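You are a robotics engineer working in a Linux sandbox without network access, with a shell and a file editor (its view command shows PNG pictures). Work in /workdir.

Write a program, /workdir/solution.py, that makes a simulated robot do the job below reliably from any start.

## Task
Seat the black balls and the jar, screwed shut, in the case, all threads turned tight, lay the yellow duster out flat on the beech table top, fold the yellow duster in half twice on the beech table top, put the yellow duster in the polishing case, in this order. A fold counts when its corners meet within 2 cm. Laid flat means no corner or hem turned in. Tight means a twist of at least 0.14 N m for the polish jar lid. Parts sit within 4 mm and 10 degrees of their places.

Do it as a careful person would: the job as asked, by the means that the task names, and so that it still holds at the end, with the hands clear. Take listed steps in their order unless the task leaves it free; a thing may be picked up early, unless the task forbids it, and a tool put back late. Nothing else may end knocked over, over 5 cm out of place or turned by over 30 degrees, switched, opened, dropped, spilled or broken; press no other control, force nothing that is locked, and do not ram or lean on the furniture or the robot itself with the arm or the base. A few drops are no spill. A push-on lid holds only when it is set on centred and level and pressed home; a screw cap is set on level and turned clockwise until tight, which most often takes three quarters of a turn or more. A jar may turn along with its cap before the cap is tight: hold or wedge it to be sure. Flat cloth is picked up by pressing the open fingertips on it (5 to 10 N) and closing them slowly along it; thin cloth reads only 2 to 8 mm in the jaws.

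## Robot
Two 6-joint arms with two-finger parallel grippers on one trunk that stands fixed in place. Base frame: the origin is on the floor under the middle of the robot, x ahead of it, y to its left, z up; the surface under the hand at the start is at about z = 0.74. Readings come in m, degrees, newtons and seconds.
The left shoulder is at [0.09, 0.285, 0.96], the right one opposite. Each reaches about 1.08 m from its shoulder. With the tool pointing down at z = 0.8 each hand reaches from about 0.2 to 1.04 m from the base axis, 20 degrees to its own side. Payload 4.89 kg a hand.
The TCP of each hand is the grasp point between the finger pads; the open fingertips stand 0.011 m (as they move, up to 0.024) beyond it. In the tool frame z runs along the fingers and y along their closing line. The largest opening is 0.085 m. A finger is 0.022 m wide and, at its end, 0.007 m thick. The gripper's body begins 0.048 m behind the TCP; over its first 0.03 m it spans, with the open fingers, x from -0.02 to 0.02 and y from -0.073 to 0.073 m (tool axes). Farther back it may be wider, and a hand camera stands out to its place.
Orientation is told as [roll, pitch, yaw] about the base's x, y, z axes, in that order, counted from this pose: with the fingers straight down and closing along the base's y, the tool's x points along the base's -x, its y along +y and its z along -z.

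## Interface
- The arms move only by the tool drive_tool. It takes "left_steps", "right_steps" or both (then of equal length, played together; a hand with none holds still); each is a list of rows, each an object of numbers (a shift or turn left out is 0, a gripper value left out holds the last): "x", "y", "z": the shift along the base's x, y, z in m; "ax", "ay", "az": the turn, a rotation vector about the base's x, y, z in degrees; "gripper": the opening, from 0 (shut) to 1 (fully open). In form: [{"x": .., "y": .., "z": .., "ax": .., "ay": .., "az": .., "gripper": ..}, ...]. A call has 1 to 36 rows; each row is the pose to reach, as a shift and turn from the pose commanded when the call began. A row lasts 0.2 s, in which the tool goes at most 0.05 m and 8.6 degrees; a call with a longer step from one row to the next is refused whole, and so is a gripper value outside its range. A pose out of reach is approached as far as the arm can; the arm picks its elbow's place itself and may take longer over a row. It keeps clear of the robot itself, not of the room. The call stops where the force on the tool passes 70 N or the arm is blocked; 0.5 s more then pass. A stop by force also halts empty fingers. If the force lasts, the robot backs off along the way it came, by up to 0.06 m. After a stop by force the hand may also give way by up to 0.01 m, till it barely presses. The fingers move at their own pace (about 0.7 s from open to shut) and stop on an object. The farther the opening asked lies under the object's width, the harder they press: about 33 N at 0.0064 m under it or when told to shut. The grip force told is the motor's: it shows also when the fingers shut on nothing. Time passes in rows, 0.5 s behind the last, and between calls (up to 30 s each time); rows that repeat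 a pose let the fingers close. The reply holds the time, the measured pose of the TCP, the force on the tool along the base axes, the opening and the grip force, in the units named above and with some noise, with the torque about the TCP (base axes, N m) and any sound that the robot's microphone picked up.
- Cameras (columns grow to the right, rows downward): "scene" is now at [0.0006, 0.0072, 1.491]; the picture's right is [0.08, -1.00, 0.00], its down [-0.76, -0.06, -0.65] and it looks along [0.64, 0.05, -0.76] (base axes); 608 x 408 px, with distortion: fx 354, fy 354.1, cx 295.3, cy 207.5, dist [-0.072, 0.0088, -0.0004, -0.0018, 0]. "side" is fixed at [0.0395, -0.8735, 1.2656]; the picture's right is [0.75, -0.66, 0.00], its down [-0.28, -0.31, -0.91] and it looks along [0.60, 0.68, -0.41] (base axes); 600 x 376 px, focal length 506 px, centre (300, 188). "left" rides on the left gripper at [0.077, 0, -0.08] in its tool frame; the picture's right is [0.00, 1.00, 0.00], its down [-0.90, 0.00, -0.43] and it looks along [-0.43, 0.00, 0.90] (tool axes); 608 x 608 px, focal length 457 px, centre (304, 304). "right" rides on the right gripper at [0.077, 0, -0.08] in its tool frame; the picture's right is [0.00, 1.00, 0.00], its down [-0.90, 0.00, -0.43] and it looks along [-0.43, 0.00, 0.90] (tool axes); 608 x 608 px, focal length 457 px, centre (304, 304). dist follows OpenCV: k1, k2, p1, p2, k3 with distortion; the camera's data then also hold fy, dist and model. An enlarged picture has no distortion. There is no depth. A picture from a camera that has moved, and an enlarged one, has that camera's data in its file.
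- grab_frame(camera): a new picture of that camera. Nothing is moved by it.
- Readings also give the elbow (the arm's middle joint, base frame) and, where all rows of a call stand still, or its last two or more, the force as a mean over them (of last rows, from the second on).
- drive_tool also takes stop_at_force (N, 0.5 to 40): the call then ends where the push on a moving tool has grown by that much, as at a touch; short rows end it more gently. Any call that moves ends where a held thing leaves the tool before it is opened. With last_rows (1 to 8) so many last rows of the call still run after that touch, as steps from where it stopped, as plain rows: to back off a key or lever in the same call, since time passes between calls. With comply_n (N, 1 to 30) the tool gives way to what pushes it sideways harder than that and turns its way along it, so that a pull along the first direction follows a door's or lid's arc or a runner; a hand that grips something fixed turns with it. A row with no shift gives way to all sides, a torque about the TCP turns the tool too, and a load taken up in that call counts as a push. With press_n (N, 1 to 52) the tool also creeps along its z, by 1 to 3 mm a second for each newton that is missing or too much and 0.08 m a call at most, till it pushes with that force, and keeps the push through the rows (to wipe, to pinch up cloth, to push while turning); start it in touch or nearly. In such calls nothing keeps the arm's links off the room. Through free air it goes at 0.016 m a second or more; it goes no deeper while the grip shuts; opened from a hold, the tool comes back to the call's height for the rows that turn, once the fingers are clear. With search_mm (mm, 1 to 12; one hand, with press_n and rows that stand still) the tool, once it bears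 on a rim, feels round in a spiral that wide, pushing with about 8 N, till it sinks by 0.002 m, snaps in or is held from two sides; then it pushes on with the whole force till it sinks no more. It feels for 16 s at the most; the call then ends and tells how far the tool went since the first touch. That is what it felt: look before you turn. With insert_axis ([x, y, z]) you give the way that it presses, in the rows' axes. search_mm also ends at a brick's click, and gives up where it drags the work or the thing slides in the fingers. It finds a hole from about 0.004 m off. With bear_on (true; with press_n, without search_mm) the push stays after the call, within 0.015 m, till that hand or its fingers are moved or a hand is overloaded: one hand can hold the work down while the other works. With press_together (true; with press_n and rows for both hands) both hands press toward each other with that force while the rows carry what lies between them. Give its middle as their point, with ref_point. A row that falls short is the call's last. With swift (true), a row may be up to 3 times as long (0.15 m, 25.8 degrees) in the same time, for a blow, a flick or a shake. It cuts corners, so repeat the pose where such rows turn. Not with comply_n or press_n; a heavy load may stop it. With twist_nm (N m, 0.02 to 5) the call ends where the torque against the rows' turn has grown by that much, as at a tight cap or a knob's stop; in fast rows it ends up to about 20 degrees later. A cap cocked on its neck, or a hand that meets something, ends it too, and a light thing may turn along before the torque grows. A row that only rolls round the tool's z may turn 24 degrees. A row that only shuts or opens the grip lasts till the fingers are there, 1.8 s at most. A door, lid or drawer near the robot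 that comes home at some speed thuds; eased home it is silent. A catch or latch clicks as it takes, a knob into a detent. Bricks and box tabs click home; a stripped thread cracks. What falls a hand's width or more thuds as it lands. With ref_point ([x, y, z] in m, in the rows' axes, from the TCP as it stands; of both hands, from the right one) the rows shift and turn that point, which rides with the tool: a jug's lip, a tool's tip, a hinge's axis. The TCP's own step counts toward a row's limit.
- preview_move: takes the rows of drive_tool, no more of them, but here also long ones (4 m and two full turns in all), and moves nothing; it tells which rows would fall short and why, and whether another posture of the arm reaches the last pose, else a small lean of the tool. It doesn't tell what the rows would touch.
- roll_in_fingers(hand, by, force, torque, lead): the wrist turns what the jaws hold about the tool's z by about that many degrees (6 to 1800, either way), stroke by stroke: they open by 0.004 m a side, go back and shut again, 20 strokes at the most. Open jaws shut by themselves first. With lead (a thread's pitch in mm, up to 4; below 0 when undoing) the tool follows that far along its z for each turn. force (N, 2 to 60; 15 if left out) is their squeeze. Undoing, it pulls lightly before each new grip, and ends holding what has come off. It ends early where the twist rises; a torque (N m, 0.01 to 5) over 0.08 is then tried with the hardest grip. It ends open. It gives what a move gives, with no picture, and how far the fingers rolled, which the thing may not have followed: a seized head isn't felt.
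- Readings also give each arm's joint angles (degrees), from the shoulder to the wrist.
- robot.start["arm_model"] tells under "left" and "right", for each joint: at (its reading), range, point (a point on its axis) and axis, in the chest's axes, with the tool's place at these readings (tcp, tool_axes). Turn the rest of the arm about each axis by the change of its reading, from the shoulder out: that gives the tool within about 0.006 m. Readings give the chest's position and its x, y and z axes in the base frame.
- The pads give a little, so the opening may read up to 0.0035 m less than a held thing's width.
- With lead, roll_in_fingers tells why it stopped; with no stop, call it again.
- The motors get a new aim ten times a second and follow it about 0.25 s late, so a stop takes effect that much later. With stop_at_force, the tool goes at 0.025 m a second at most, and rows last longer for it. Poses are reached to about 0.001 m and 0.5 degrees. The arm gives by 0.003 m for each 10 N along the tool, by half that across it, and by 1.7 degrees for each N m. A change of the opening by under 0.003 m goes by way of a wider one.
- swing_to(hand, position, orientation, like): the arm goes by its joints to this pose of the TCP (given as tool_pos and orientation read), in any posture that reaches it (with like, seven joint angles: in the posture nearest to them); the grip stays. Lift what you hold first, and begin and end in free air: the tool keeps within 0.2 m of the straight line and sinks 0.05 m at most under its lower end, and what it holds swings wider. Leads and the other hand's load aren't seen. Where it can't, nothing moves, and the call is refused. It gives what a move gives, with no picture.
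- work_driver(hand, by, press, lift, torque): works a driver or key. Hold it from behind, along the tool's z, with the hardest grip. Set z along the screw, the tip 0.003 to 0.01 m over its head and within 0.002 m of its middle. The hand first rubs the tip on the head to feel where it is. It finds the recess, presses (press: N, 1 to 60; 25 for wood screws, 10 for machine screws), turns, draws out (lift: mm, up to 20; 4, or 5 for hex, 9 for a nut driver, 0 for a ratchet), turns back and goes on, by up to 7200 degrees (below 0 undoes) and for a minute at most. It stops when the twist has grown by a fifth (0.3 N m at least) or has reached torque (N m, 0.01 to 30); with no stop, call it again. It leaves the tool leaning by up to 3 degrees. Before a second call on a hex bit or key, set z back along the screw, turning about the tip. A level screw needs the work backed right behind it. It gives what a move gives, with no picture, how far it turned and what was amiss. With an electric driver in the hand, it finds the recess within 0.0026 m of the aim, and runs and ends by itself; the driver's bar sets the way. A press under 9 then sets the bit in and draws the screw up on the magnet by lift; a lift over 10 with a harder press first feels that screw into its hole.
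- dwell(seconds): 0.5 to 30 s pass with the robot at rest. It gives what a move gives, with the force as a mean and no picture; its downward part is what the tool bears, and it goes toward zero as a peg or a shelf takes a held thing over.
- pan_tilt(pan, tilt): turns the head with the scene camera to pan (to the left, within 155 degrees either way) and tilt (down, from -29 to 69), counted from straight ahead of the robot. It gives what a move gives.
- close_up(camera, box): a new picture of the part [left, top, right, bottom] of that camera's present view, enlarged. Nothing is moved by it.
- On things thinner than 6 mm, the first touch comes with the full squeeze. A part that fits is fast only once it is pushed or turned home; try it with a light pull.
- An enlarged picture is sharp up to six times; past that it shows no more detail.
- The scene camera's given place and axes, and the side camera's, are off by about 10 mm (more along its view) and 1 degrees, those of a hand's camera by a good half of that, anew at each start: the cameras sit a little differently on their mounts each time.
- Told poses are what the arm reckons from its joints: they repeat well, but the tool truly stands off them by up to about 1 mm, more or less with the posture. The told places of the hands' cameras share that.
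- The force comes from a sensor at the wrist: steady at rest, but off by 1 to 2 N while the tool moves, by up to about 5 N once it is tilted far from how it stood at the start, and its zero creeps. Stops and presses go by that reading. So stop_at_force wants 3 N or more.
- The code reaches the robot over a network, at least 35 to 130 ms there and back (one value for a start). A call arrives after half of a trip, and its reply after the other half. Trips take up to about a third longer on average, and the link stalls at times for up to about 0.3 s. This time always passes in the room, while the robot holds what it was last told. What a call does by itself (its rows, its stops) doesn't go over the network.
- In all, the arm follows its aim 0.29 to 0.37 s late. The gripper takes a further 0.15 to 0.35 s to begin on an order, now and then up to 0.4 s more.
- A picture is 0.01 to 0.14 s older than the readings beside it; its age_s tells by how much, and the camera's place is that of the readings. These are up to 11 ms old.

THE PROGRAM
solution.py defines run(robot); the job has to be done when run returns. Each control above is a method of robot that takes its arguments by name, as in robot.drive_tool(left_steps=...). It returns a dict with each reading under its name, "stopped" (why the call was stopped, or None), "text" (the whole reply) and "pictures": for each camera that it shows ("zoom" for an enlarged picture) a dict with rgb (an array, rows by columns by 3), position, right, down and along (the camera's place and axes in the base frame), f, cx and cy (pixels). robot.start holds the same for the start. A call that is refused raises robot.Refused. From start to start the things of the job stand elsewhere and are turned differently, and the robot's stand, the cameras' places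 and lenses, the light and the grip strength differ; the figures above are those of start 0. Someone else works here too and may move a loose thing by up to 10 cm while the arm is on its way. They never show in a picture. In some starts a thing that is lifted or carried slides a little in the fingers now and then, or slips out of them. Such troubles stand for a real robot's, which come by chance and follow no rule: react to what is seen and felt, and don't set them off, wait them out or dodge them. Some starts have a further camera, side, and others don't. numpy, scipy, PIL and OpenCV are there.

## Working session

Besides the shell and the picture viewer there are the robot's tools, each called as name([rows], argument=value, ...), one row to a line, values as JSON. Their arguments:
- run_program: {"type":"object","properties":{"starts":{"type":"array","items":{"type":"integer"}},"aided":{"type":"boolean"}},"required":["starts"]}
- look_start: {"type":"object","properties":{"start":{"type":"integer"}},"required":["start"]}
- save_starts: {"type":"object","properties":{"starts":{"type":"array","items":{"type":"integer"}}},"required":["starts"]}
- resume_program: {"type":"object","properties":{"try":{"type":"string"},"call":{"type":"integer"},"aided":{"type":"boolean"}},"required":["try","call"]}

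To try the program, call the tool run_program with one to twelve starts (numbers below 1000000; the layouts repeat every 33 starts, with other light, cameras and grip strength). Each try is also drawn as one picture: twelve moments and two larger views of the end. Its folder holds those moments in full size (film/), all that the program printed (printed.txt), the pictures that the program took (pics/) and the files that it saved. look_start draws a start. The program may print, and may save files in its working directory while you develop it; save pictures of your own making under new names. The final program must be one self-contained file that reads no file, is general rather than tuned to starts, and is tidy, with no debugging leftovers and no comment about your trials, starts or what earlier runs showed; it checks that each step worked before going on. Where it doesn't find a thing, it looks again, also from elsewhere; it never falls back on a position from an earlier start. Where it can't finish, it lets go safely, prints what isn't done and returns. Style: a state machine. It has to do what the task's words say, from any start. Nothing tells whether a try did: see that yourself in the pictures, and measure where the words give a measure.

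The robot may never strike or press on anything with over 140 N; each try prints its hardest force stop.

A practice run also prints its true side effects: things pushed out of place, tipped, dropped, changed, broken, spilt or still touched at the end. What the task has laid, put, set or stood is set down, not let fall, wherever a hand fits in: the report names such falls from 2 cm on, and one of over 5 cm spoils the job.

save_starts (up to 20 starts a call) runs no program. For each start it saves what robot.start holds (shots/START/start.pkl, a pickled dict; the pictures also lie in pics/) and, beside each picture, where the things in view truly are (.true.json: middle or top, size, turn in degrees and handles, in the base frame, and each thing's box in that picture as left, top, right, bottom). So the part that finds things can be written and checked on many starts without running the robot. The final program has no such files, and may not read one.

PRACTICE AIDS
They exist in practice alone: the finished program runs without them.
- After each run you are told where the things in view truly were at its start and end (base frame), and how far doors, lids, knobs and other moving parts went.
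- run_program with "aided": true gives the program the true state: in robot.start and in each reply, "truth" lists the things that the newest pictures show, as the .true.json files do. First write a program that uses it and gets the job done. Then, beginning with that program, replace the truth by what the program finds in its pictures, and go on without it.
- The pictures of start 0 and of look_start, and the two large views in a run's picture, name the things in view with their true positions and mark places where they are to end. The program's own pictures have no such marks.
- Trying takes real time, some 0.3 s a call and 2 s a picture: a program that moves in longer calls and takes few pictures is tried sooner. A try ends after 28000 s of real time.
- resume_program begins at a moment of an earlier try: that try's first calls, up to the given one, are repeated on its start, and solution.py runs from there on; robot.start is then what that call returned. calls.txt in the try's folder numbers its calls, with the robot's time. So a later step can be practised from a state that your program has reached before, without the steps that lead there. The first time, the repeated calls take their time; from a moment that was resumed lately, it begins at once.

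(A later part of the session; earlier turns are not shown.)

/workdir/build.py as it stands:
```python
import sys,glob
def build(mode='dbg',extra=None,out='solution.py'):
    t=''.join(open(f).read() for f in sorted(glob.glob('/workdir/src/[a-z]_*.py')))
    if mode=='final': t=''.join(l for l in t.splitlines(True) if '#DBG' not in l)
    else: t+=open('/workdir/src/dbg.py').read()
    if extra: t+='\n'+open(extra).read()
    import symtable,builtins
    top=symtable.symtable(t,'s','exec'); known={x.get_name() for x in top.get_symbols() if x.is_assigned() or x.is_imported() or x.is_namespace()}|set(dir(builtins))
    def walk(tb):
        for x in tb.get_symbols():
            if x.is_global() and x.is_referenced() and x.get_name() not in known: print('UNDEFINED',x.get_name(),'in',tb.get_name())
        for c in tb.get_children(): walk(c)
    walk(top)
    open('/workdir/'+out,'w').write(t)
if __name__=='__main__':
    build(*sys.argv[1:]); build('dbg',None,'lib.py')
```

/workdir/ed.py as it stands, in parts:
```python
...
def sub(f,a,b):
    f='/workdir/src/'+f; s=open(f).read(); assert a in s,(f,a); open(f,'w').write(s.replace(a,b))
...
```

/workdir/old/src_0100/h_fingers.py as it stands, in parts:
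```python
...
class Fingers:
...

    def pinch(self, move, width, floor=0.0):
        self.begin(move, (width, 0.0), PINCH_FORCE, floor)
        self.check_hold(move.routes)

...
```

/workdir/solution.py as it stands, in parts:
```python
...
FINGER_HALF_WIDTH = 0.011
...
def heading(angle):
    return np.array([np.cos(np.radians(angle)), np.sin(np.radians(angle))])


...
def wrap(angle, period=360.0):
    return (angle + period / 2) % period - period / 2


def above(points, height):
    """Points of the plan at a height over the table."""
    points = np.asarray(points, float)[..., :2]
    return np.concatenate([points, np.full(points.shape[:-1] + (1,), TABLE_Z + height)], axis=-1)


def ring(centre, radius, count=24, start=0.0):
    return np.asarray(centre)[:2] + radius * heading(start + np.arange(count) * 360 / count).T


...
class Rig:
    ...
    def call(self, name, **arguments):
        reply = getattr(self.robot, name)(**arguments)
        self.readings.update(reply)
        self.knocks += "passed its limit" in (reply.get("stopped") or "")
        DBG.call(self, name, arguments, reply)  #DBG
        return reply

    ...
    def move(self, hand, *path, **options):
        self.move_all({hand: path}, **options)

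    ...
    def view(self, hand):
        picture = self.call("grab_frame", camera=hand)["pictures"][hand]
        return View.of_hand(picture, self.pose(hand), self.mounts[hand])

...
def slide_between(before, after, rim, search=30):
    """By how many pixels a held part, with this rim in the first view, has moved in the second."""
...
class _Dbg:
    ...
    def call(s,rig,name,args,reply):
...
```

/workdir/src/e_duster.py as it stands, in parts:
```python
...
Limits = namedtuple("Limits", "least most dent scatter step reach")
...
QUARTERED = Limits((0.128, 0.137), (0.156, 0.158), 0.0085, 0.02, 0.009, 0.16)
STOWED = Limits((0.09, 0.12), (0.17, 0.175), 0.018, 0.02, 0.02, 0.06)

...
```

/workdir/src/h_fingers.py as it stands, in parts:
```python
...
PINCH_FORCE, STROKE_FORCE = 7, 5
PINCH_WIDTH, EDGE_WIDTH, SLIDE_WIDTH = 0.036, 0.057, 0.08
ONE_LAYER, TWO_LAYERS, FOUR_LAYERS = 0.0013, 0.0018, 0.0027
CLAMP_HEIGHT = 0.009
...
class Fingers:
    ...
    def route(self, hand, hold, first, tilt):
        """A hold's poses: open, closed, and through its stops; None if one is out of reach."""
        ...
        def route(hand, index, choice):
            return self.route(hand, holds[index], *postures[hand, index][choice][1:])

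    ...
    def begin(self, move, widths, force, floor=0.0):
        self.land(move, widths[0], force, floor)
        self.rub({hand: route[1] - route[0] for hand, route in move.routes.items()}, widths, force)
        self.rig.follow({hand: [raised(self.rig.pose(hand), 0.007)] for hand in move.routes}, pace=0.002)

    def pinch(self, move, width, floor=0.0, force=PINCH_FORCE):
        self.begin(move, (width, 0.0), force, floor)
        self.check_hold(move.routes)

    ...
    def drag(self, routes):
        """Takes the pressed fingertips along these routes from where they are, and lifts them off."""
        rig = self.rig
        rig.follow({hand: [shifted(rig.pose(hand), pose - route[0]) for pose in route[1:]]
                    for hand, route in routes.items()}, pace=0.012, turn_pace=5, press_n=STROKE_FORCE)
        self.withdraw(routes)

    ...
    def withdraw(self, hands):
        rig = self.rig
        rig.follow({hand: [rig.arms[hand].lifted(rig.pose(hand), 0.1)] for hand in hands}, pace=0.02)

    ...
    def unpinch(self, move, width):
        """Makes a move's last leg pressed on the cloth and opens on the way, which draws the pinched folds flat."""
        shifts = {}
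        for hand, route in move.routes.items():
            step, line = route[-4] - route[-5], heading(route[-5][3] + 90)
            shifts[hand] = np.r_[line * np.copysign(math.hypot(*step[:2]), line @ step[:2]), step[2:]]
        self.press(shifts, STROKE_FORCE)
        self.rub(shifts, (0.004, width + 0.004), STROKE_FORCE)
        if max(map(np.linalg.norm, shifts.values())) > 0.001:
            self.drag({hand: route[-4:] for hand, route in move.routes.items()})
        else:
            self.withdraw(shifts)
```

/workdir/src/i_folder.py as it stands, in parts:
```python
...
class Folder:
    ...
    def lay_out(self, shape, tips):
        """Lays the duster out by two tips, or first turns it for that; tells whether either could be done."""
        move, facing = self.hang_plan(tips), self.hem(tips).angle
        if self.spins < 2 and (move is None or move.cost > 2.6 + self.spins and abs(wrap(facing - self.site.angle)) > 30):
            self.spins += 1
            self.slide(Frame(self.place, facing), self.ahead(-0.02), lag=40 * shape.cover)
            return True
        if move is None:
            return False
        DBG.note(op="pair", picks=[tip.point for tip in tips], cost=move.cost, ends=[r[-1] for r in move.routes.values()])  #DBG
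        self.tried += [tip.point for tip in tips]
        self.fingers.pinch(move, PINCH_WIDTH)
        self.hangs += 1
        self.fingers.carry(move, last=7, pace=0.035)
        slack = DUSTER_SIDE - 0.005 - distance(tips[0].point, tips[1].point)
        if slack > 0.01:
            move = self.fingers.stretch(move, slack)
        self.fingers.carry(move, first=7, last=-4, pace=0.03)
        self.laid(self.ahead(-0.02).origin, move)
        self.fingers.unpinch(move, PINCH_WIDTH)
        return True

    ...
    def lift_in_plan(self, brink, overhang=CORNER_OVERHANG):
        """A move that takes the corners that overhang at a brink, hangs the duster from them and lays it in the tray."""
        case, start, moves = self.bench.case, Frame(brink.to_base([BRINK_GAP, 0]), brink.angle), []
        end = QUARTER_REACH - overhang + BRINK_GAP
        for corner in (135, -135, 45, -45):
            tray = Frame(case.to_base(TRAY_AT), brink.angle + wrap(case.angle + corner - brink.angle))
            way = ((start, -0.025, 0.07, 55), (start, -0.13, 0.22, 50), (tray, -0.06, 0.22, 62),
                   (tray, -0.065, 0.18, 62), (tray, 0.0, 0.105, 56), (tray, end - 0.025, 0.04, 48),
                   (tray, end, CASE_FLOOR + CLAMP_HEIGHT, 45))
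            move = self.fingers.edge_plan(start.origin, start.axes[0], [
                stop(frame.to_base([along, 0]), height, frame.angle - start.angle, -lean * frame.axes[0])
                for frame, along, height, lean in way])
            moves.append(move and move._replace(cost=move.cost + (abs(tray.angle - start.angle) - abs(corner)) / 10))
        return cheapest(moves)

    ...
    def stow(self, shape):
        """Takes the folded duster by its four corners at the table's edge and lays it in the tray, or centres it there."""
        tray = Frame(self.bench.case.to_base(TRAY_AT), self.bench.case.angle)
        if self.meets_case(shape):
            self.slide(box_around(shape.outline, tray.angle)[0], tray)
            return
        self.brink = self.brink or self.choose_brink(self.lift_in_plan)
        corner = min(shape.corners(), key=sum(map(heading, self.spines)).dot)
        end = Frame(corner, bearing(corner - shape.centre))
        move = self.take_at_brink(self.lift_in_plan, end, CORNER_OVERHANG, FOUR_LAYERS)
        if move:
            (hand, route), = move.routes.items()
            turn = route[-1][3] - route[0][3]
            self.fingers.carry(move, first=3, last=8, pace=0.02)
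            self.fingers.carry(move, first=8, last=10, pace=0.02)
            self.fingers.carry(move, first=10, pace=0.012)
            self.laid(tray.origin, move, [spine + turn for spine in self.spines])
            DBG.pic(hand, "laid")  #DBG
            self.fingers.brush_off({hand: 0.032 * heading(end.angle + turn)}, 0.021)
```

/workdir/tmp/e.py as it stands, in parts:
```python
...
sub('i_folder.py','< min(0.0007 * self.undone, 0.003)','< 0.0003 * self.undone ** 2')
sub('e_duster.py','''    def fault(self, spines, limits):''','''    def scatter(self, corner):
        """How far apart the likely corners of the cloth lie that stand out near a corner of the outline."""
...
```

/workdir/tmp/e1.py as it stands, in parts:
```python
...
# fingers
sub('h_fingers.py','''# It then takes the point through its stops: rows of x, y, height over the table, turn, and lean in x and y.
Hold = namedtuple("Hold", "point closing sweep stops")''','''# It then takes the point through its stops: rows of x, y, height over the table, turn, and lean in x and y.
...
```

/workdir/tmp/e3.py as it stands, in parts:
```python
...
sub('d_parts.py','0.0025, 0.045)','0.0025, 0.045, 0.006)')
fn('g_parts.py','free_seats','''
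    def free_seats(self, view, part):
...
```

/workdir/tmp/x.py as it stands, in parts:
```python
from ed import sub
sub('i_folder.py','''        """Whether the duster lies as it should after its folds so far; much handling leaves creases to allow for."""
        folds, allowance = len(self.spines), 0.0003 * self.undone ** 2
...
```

View /workdir/tmp/m.png

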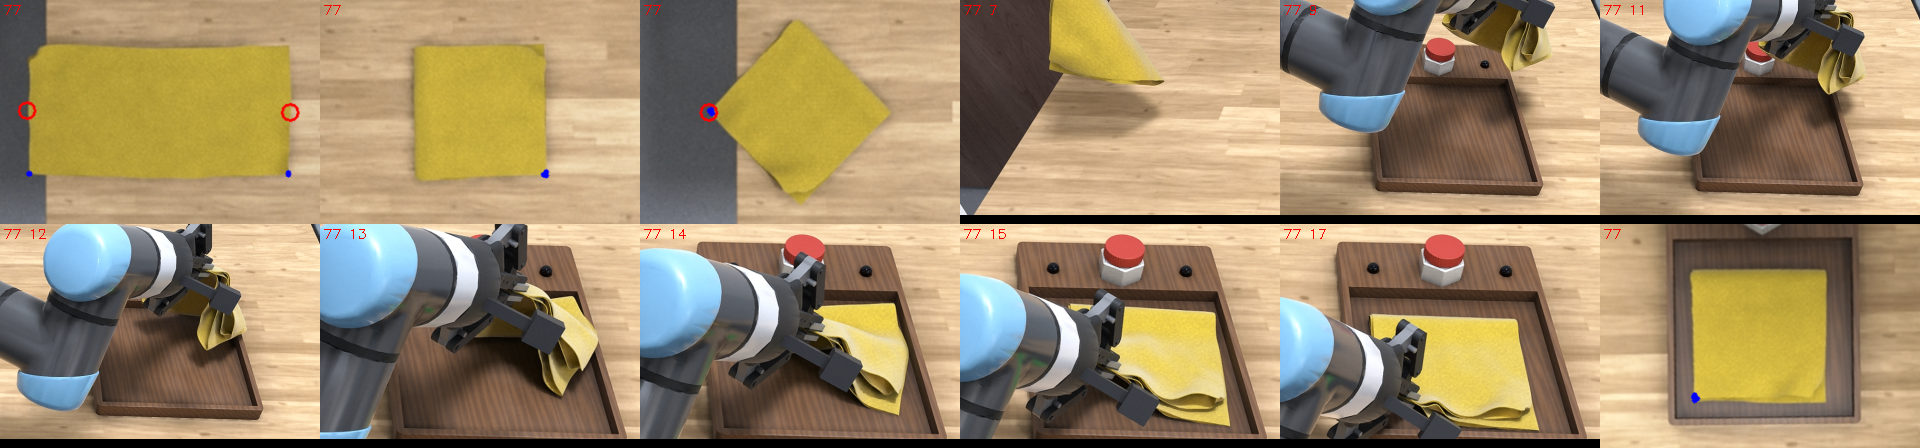

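```bash
cd /workdir && python3 - <<'E'
from ed import sub
sub('h_fingers.py','0.0013, 0.0018, 0.0027','0.0013, 0.0018, 0.0022')
sub('h_fingers.py','''    def pinch(self, move, width, floor=0.0, force=PINCH_FORCE):
        self.begin(move, (width, 0.0), force, floor)''','''    def pinch(self, move, width, floor=0.0):
        self.begin(move, (width, 0.0), PINCH_FORCE, floor)''')
sub('h_fingers.py','''        if max(map(np.linalg.norm, shifts.values())) > 0.001:
            self.drag({hand: route[-4:] for hand, route in move.routes.items()})
        else:
            self.withdraw(shifts)
''','''        self.drag({hand: route[-4:] for hand, route in move.routes.items()})
''')
sub('e_duster.py','STOWED = Limits((0.09, 0.12), (0.17, 0.175), 0.018, 0.02, 0.02, 0.06)','STOWED = Limits((0.11, 0.125), (0.165, 0.168), 0.013, 0.02, 0.016, 0.06)')
sub('i_folder.py','''"""A move that takes the corners that overhang at a brink, hangs the duster from them and lays it in the tray."""''','''"""A move that lifts the duster by the corners that overhang at a brink and lays it in the tray."""''')
sub('i_folder.py','''"""Takes the folded duster by its four corners at the table's edge and lays it in the tray, or centres it there."""''','''"""Takes the folded duster by its four corners at the table's edge into the tray, or centres it there."""''')
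sub('i_folder.py','''        if self.spins < 2 and (move is None or move.cost > 2.6 + self.spins and abs(wrap(facing - self.site.angle)) > 30):
''','''        askew = abs(wrap(facing - self.site.angle)) > 30
        if self.spins < 2 and (move is None or move.cost > 2.6 + self.spins and askew):
''')
E
cat exp/full.py; python3 build.py final; awk 'length>120' solution.py; wc -l solution.py; cat tmp/i4.py; cat src/f_bench.py
```

```text
def run(robot):
    job=Job(robot); DBG.rig=job.rig; DBG.on=True
    def hook(j,s):
        if j.rig.readings['time']>1700 and s is State.SPREAD: raise SystemExit
    DBG.hook=hook
    try: job.run()
    except SystemExit: print('CUT')
    finally: DBG.save()
        tips = above(place[:2] + offset * heading(yaw), place[2] + part.tips + FINGER_HALF_WIDTH * np.sin(np.radians(pitch)))
        slide = slide_between(before, self.rig.view(grasp.hand), above(ring(place, part.radius + 0.002), place[2] + part.mark))
            rig.call("drive_tool", **{hand + "_steps": [{"z": 0.0}] * 4}, press_n=12, search_mm=4, insert_axis=[0, 0, -1])
        """Slides the duster, whose rim may lag in a turn, from one frame to another or as far as a hand reaches well."""
2002 solution.py
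from an import *
ims=[];lab=[]
for n in map(int,os.environ.get('N','58 67').split()):
  for d in dirs(n):
    A=[p for p in load(d) if p['tag']=='duster']
    for i,p in enumerate(A):
        if p['folds']==2 and 'sides' in p:
            K=K_(p); prev=A[i-1].get('op')
            if prev=='slide': continue
            S=pickle.load(open(d+'/snaps.pkl','rb'))[p['n']]['spines']
            ax=np.array([heading(a) for a in S]); o=np.argsort(K[:,2]); L=(K[o,:2]-K[o[0],:2])@ax.T*1000
            print(num(d),p['n'],prev,'->',p.get('op'),'gap',q_(p),'xy',round(cdist(K[:,:2],K[:,:2]).max()*1000),np.round(p['sides']*1000),'dent',round(p['dent']*1000),'step',round(p['step']*1000),[(round(a),round(b),round(z*1000-740)) for (a,b),z in zip(L,K[o,2])])
            if num(d) in os.environ.get('S','').split(): ims.append(top(p,.11)); lab.append('%s #%d %s %d'%(num(d),p['n'],prev,q_(p)))
mont(ims,'tmp/m.png',6,290,lab)


# ---------------------------------------------------------------- looking about

class Bench:
    """What is known of the table and the case, and the ways to look at them."""

    def __init__(self, rig):
        self.rig = rig
        self.table = self.half = self.case = None
        self.views = []
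        self.calibrated = set()
        self.vain_searches = 0

    def find_table(self, attempt):
        rig = self.rig
        views = [View(rig.robot.start["pictures"]["scene"])]
        if attempt:
            for pan in (-50, 50, 0):
                rig.call("pan_tilt", pan=pan, tilt=58 - 8 * attempt)
                views.append(View(rig.call("grab_frame", camera="scene")["pictures"]["scene"]))
        found = find_table(views)
        if found is None:
            raise Setback("the table is not in sight")
        self.table, self.half = found
        rig.facing = self.table.angle

    def on_table(self, point, margin):
        """The nearest point that lies this far inside the table's edges."""
        limit = self.half - margin
        return self.table.to_base(np.clip(self.table.to_local(point), -limit, limit))

    def calibrate(self, attempt):
        """Finds how each hand camera sits, from the grain of the table seen from five sides."""
        rig = self.rig
        for hand in [hand for hand in HANDS if hand not in self.calibrated]:
            arm = rig.arms[hand]
            way = heading(bearing(self.table.origin - arm.base[:2]) + 15 * (0, 1, -1)[attempt % 3])
            spot = above(self.on_table(arm.base[:2] + (0.55 + 0.04 * attempt) * way, 0.14), 0.0)
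            out = arm.azimuth(spot)
            shots = []
            for turn, reach, lean in ((0, 0.36, (0, 0)), (-75, 0.28, (0, 12)), (0, 0.27, (-15, 0)),
                                      (10, 0.30, (14, 0)), (75, 0.28, (0, -12))):
                view = rig.look(hand, spot, reach, out + turn, Frame((0, 0), out).to_base(lean))
                shots.append((view.picture, rig.pose(hand)))
            mount = find_mount(shots, spot)
            if mount is None:
                raise Setback(f"the {hand} camera's pictures do not agree")
            rig.mounts[hand] = mount
            self.calibrated.add(hand)

    def nearer_hand(self, point):
        return min(HANDS, key=lambda hand: distance(self.rig.arms[hand].base[:2], point[:2]))

    def overview(self, point, reach, turn=0.0, lean=0.0):
        """A view of a point of the table by the nearer hand, turned and leaning outward by so much."""
        point = self.table.to_base(np.clip(self.table.to_local(point), -self.half, self.half - (WALL_ROOM, 0)))
        hand = self.nearer_hand(point)
        azimuth = self.rig.arms[hand].azimuth(point)
        return self.rig.look(hand, above(point, 0.0), reach, azimuth + turn, lean * heading(azimuth))

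    def survey(self, attempt=0):
        """Takes pictures of the whole table top, and finds its edges and the case in them."""
        spots = np.array([[-0.4, 0.55], [-0.4, -0.05], [-0.4, -0.6]]) + 0.15 * heading(120 * attempt) * (attempt > 0)
        self.views = [self.overview(spot, 0.55) for spot in self.table.to_base(spots * self.half)]
        self.table, self.half = find_table(self.views) or (self.table, self.half)
        case = next(filter(None, (find_case(view, self.table) for view in self.views[::-1])), None)
        if case is None:
            raise Setback("the case is not in sight")
        self.case = case

    def search_views(self):
        """Yields views of the table: those at hand, then new ones, then closer ones from other sides."""
        yield from self.views[::-1]
        self.survey()
        yield from self.views[::-1]
        for along, depth in itertools.product(np.linspace(-0.8, 0.8, 5), (-0.55, 0.4)):
            yield self.overview(self.table.to_base(self.half * (depth, along)), 0.36, turn=60 * np.sign(depth))
        self.vain_searches += 1

    def see_edge(self, brink):
        """A frame near the table's edge that faces outward, moved to where a close view shows that edge."""
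        plan = Plan(self.overview(brink.to_base([-0.12, 0]), 0.5, lean=-12), brink.origin, 0.16, 0.001)
        strips = brink.to_base(np.mgrid[-0.02:0.0205:0.001, -0.11:0.11:0.005].T)
        wood = plan.at(plan.wood(), strips)
        spans = wood[wood[:, 0] & ~wood[:, -1]].sum(axis=1) / 1000
        if len(spans) < 8:
            raise Setback("the table's edge does not show")
        DBG.log("NOTE edge", brink.to_base([np.median(spans) - 0.02, 0]), len(spans), spans.std())  #DBG
        return Frame(brink.to_base([np.median(spans) - 0.02, 0]), brink.angle)

    def see_case(self):
        """Measures the case anew; returns a close view of its seats."""
        for _ in range(2):
            view = self.overview(self.case.to_base(POCKET_AT - (0.015, 0)), 0.26)
            case, clarity = fit_case(view, self.case)
            DBG.log("case", case.origin, case.angle, clarity); DBG.pics[-1]["tag"] = "case"  #DBG
            if clarity > 0.33:
                self.case = case
                return view
            self.survey()
        raise Setback("the case's rims do not show")
```

```bash
cd /workdir && python3 - <<'E'
from ed import sub
sub('g_parts.py','''        tips = above(place[:2] + offset * heading(yaw), place[2] + part.tips + FINGER_HALF_WIDTH * np.sin(np.radians(pitch)))
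''','''        height = place[2] + part.tips + FINGER_HALF_WIDTH * np.sin(np.radians(pitch))
        tips = above(place[:2] + offset * heading(yaw), height)
''')
sub('g_parts.py','''        slide = slide_between(before, self.rig.view(grasp.hand), above(ring(place, part.radius + 0.002), place[2] + part.mark))
''','''        rim = above(ring(place, part.radius + 0.002), place[2] + part.mark)
        slide = slide_between(before, self.rig.view(grasp.hand), rim)
''')
sub('g_parts.py','''            rig.call("drive_tool", **{hand + "_steps": [{"z": 0.0}] * 4}, press_n=12, search_mm=4, insert_axis=[0, 0, -1])
''','''            rig.call("drive_tool", **{hand + "_steps": [{"z": 0.0}] * 4},
                     press_n=12, search_mm=4, insert_axis=[0, 0, -1])
''')
sub('i_folder.py','from one frame to another or as far as a hand reaches well."""','from one frame to another or as far as is handy."""')
E
sed -i 's/1700/1400/' exp/full.py; python3 build.py final; awk 'length>120' solution.py; python3 -m pyflakes solution.py 2>&1 | head; cp -r src old/src_0910; python3 build.py dbg exp/full.py; cat src/g_parts.py
```

```text
python3.13: No module named pyflakes
# ---------------------------------------------------------------- balls, jar and lid

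Grasp = namedtuple("Grasp", "hand yaw seat_yaw pitch offset")
SNUG, TIGHT, UNDO = 0.18, 0.26, 0.42
LAST_TURN = 18


def half_stroke(pitch):
    """How far either way a hand swings round the lid; pitched, it soon upsets its own torque reading."""
    return np.clip(360 / max(pitch, 1), 15, 40)


class Packer:
    """Seats the balls and the jar in the case and screws the lid on."""

    def __init__(self, bench):
        self.bench, self.rig = bench, bench.rig
        self.misled = []

    def seats(self, part):
        return self.bench.case.to_base(SOCKETS_AT if part is BALL else [POCKET_AT])

    def free_seats(self, view, part):
        foot = part.seated - THREAD_DEPTH * (part is LID)
        return [seat for seat in self.seats(part)
                if all(distance(place, seat) > part.play for place in find_marks(view, part, seat, 0.04, foot))]

    def loose(self, view, part, centre, half):
        """The places, as (x, y, height of the foot), of such parts that are not in their seats."""
        bench, places = self.bench, []
        for seen in find_marks(view, part, centre, half):
            pixel = view.project(above(seen, part.mark))
            local = bench.case.to_local(view.ground(pixel, CASE_HEIGHT + part.mark))
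            if (abs(local - TRAY_AT) < TRAY_HALF).all():
                foot = CASE_FLOOR
            elif (abs(local) < CASE_HALF).all():
                foot = CASE_HEIGHT
            else:
                foot = REST_LIFT if part is BALL and on_rest(view, seen) else 0.0
            place = view.ground(pixel, foot + part.mark)
            in_seat = cdist([view.ground(pixel, part.seated + part.mark)], self.seats(part)).min() < part.play
            false = sum(distance(place, point) < 0.008 for point in self.misled) >= 2
            if not in_seat and not false and distance(bench.on_table(place, 0.0), place) < 0.01:
                places.append(np.r_[place, foot])
        return places

    def find(self, part):
        """A loose part's place, with a close view of it."""
        bench = self.bench
        for wide in bench.search_views():
            for rough in self.loose(wide, part, wide.ground(wide.centre), 0.5):
                view = bench.overview(rough, 0.26)
                DBG.pics[-1]["tag"] = "find " + part.name  #DBG
                places = self.loose(view, part, rough, 0.14)
                if places:
                    return places[0], view
        self.misled = []
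        raise Missing(f"no loose {part.name} is in sight")

    @staticmethod
    def holding(part, place, yaw, pitch, offset=0.0):
        """The pose in which the fingers hold a part whose foot is at this place."""
        height = place[2] + part.tips + FINGER_HALF_WIDTH * np.sin(np.radians(pitch))
        tips = above(place[:2] + offset * heading(yaw), height)
        return pose_with(UP * tip_length(part.width), tips, yaw, pitch * heading(yaw))

    def room_around(self, part, place, view):
        """A function that tells how far points lie from whatever stands beside a part."""
        case = self.bench.case
        plan = Plan(view, place, 0.1, 0.001, place[2] + 0.006)
        body = np.vstack([above(ring(place, part.width * 0.58 + 0.004), place[2] + rise) for rise in (0, part.height)])
        others = plan.seen & ((abs(plan.red - 0.05) > 0.18) | (abs(plan.yellow - 0.02) > 0.22)) & (plan.red > -0.5)
        others &= ~plan.inside(hull(view.ground(view.project(body), place[2] + 0.006)))
        others = ndimage.binary_opening(others | (plan.red < -0.5) & (place[2] != REST_LIFT), iterations=2)
        if place[2] + part.tips < CASE_HEIGHT:
            tray = plan.inside(case.to_base(TRAY_AT + rectangle(TRAY_HALF)))
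            others |= plan.inside(case.to_base(rectangle(CASE_HALF))) & ~tray
        room = (ndimage.distance_transform_edt(~others) - ndimage.distance_transform_edt(others)) * plan.scale
        return lambda points: plan.at(room, points)

    def least_pitch(self, arm, part, start, end):
        """The pitch that an arm needs to hold a part at two places, each given with its yaw, or None."""
        for pitch in range(0, 31, 2):
            swings = (half_stroke(pitch), -half_stroke(pitch) - LAST_TURN) if part is LID else (0,)
            stations = [start] + [(end[0], end[1] + swing) for swing in swings]
            if all(arm.spare(raised(self.holding(part, *station, pitch), rise)) >= 0
                   for station in stations for rise in (0, 0.06 * (station is start or part is not LID))):
                return pitch
        return None

    def plan_grasp(self, part, place, seat, view):
        """The grasp that has room for the fingers and reaches both the part and its seat with the least pitch."""
        room, case = self.room_around(part, place, view), self.bench.case
        fingers = np.array([(x, side * (part.width / 2 + y)) for x in np.linspace(-1, 1, 5) * FINGER_HALF_WIDTH
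                            for y in (0.002, 0.008, 0.014, 0.02) for side in (1, -1)])
        corner, step = (jar_corner(view, place), 60) if part is JAR else (case.angle, 15)
        choices = []
        for (hand, arm), angle in itertools.product(self.rig.arms.items(), range(0, 360, step)):
            turn = wrap(corner + angle - arm.azimuth(place))
            yaw, out = arm.azimuth(place) + turn, arm.azimuth(seat)
            seat_yaw = out + (LAST_TURN / 2 if part is LID else wrap(case.angle - out, 60))
            pitch = self.least_pitch(arm, part, (place, yaw), (seat, seat_yaw))
            if pitch is not None:
                for offset in (0.0, 0.0065, -0.0065) if part is BALL else (0.0,):
                    clear = room(Frame(place[:2], yaw).to_base(fingers + (offset, 0))).min()
                    cost = pitch / 10 + abs(turn) / 120 + distance(arm.base[:2], seat[:2]) + 220 * abs(offset)
                    choices.append((cost - 200 * min(clear, 0.015) + 5 * (clear <= 0),
                                    Grasp(hand, yaw, seat_yaw, pitch, offset)))
        if not choices:
            raise Setback(f"the {part.name} is out of reach")
        return min(choices)[1]

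    def pick(self, part, seat):
        """Closes a hand on a loose part; returns the grasp and the part's place."""
        rig = self.rig
        place, view = self.find(part)
        grasp = self.plan_grasp(part, place, seat, view)
        hand = grasp.hand
        DBG.log("grasp", part.name, place, *grasp)  #DBG
        rig.travel({hand: raised(self.holding(part, place, grasp.yaw, grasp.pitch), 0.06)}, width=part.width + 0.016)
        places = self.loose(rig.view(hand), part, place, 0.06)
        DBG.pics[-1]["tag"] = "hover " + part.name; DBG.log("hover", *places)  #DBG
        if not places or distance(places[0], place) > 0.004:
            self.misled.append(place[:2])
            raise Setback(f"the {part.name} is no longer where it was seen")
        self.close_on(hand, part, self.holding(part, places[0], grasp.yaw, grasp.pitch, grasp.offset))
        return grasp, places[0]

    def close_on(self, hand, part, pose):
        """Lowers the open fingers round a part, feeling for what is in their way, and shuts them."""
        rig = self.rig
        rig.move(hand, raised(pose, 0.03), pace=0.02)
        if rig.follow({hand: [pose]}, pace=0.004, stop_at_force=5):
            if rig.pose(hand)[2] > pose[2] + 0.004:
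                raise Setback(f"the fingers met something beside the {part.name}")
            rig.move(hand, raised(rig.pose(hand), 0.001))
        rig.grip([hand], part.width + 0.006, part.width, 0, 0)
        self.check_hold(hand, part)

    def check_hold(self, hand, part):
        if not -0.0045 < self.rig.width(hand) - part.width < 0.003:
            raise Setback(f"the {part.name} is not held as it should be")

    def carry(self, part, grasp, place, goal):
        """Takes a held part from its place to another, gently and just clear of what may stand on the way."""
        rig, case = self.rig, self.bench.case
        tall = [(socket, BALL_RADIUS, BALL.seated + BALL.height) for socket in SOCKETS_AT]
        tall += [] if part is JAR else [(POCKET_AT, 0.025, JAR.seated + JAR_HEIGHT)]

        def clearance(local):
            heights = [height for centre, radius, height in tall
                       if distance(local, centre) < radius + part.width / 2 + 0.035]
            jar_may_be_loose = part is BALL and (abs(local) > CASE_HALF - 0.01).any()
            return max(max(heights, default=CASE_HEIGHT) + 0.007, (JAR_HEIGHT + 0.003) * jar_may_be_loose)

        points = np.linspace(place[:2], goal[:2], int(distance(place[:2], goal[:2]) / 0.015) + 2)
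        yaws = np.linspace(rig.pose(grasp.hand)[3], grasp.seat_yaw, len(points))
        stations = [(np.r_[point, clearance(case.to_local(point))], yaw) for point, yaw in zip(points, yaws)]
        way = [self.holding(part, *station, grasp.pitch, grasp.offset) for station in [*stations, (goal, yaws[-1])]]
        rig.move(grasp.hand, *way, pace=0.016)
        self.check_hold(grasp.hand, part)

    def bring(self, part, seat, rim):
        """Picks a part up and holds it just over its seat's rim; one that has slid is set aside instead."""
        goal = np.r_[seat, rim + 0.005]
        grasp, place = self.pick(part, goal)
        before = self.rig.view(grasp.hand)
        DBG.pics[-1]["tag"] = "held " + part.name  #DBG
        self.carry(part, grasp, place, goal)
        rim = above(ring(place, part.radius + 0.002), place[2] + part.mark)
        slide = slide_between(before, self.rig.view(grasp.hand), rim)
        DBG.pics[-1]["tag"] = "brought " + part.name  #DBG
        if slide > 4.5 and part is not BALL:
            self.set_aside(part, grasp, seat)
            raise Setback(f"the {part.name} slid in the fingers")
        return grasp

    def set_aside(self, part, grasp, seat):
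        """Stands a part in the tray, where it can be gripped anew."""
        self.carry(part, grasp, seat, np.r_[self.bench.case.to_base(TRAY_AT + (0.03, 0)), CASE_FLOOR + 0.015])
        self.rig.touch(grasp.hand, 0.025)
        self.leave(grasp.hand, part)

    def leave(self, hand, part):
        rig = self.rig
        rig.grip([hand], part.width + 0.004, part.width + 0.014)
        rig.move(hand, raised(rig.pose(hand), 0.04), pace=0.02)

    def seat_balls(self):
        """Seats one ball; tells whether both were in already."""
        free = self.free_seats(self.bench.see_case(), BALL)
        if free:
            hand = self.bring(BALL, free[0], CASE_HEIGHT).hand
            self.rig.touch(hand, 0.03)
            self.leave(hand, BALL)
        return not free

    def seat_jar(self):
        """Seats the jar; tells whether it was in already."""
        rig = self.rig
        free = self.free_seats(self.bench.see_case(), JAR)
        if not free:
            return True
        grasp = self.bring(JAR, free[0], CASE_HEIGHT)
        hand, home = grasp.hand, self.holding(JAR, np.r_[free[0], JAR.seated], grasp.seat_yaw, grasp.pitch)
        rig.touch(hand, 0.025, force=12)
        DBG.log("jar over home", rig.pose(hand)[:3] - home[:3])  #DBG
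        if rig.pose(hand)[2] > home[2] + 0.006:
            rig.call("drive_tool", **{hand + "_steps": [{"z": 0.0}] * 4},
                     press_n=12, search_mm=4, insert_axis=[0, 0, -1])
            DBG.log("jar over home", rig.pose(hand)[:3] - home[:3])  #DBG
        if rig.pose(hand)[2] > home[2] + 0.008:
            self.set_aside(JAR, grasp, place_of(TIP, rig.pose(hand)))
            raise Setback("the jar does not enter its pocket")
        self.leave(hand, JAR)
        return False

    def righting_plan(self, jar, foot):
        """The hand and the poses that take the fallen jar across its corners, lift it and bring its neck up."""
        choices, grip = [], UP * (tip_length(FALLEN_JAR.width) + FALLEN_JAR.tips - FALLEN_JAR.mark)
        stations = divided(np.array([(0, FALLEN_JAR.mark), (0, 0.05), (1, 0.05), (1, 0.03)]))
        for (hand, arm), (roll, lean), turn in itertools.product(self.rig.arms.items(), ((180, -28), (0, -58)),
                                                                 range(-150, 151, 30)):
            yaw = arm.azimuth(jar.origin) + wrap(jar.angle + roll - arm.azimuth(jar.origin))
            route = [pose_with(grip, above(jar.origin, foot + height), yaw + share * turn,
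                               (lean + 86 * share) * heading(jar.angle + share * turn)) for share, height in stations]
            if min(map(arm.spare, route)) > 0 and all(arm.wrist_is_clear(pose, 0.1) for pose in route):
                choices.append((abs(turn) - lean + 300 * distance(arm.base[:2], jar.origin), hand, route))
        if not choices:
            raise Setback("the fallen jar is out of reach")
        return min(choices, key=lambda choice: choice[0])[1:]

    def right_jar(self):
        """Stands the jar up where it has fallen over."""
        rig = self.rig
        place, view = self.find(FALLEN_JAR)
        hand, route = self.righting_plan(fallen_jar_frame(view, place), place[2])
        rig.travel({hand: raised(route[0], 0.06)}, width=FALLEN_JAR.width + 0.016)
        self.close_on(hand, FALLEN_JAR, route[0])
        rig.move(hand, *route[4:], pace=0.016)
        rig.touch(hand, 0.03)
        self.leave(hand, FALLEN_JAR)

    def swing(self, grasp, seat, turn, rows, **options):
        """Swings the hand round the jar's axis until it is turned this far from its middle posture."""
        yaws = np.linspace(self.rig.pose(grasp.hand)[3], grasp.seat_yaw + turn, rows + 1)[1:]
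        way = [self.holding(LID, np.r_[seat, LID.seated + 0.001], yaw, grasp.pitch) for yaw in yaws]
        return self.rig.follow({grasp.hand: way}, **options)

    def stroke(self, grasp, seat, sense, twist):
        """Grips the lid anew and turns it, clockwise for a sense of -1; tells how far, and if it came to a stop."""
        rig, hand, turn = self.rig, grasp.hand, sense * half_stroke(grasp.pitch)
        rig.grip([hand], LID.width + 0.012)
        self.swing(grasp, seat, -0.9 * turn, 12)
        self.swing(grasp, seat, -turn, 1)
        rig.grip([hand], LID.width, 0)
        self.check_hold(hand, LID)
        start = rig.pose(hand)[3]
        stopped = self.swing(grasp, seat, turn, 14, press_n=6, insert_axis=[0, 0, -1], twist_nm=twist)
        return abs(rig.pose(hand)[3] - start), bool(stopped)

    def tighten(self, grasp, seat):
        """Turns the lid on slowly, pressing so that the case stays put; tells whether the twist came to be tight."""
        lever = above(seat, LID.seated) - self.rig.pose(grasp.hand)[:3]
        rows = [{"az": -max(row, 0.0)} for row in range(-8, LAST_TURN + 1)]
        stopped = self.rig.call("drive_tool", **{grasp.hand + "_steps": rows}, ref_point=lever.tolist(),
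                                press_n=16, insert_axis=[0, 0, -1], twist_nm=TIGHT)["stopped"]
        return "torque" in (stopped or "")

    def screw_lid(self):
        """Sets the lid on the jar, which the pocket keeps from turning, and screws it tight."""
        rig = self.rig
        view = self.bench.see_case()
        seat, on_jar = self.seats(LID)[0], not self.free_seats(view, LID)
        if on_jar:
            place = np.r_[seat, LID.seated]
            grasp = self.plan_grasp(LID, place, place, view)
            rig.travel({grasp.hand: self.holding(LID, place, grasp.seat_yaw, grasp.pitch)}, 0.14, LID.width + 0.02)
        else:
            grasp = self.bring(LID, seat, JAR.seated + JAR_HEIGHT)
            rig.touch(grasp.hand, 0.014, force=8)
        turned, stroke = 0.0, 2 * half_stroke(grasp.pitch)
        for _ in range(int(800 / stroke)):
            turn, stopped = self.stroke(grasp, seat, -1, SNUG)
            turned += turn
            DBG.log("turned", turned, stopped)  #DBG
            if stopped and self.tighten(grasp, seat):
                break
            turned += LAST_TURN * stopped
        else:
            raise Setback("the lid does not come tight")
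        if turned < 260 and not on_jar:
            for _ in range(int((turned + 120) / stroke)):
                self.stroke(grasp, seat, 1, UNDO)
            raise Setback("the lid came to a stop too early")
        self.leave(grasp.hand, LID)
        return not self.free_seats(self.bench.see_case(), LID)
```

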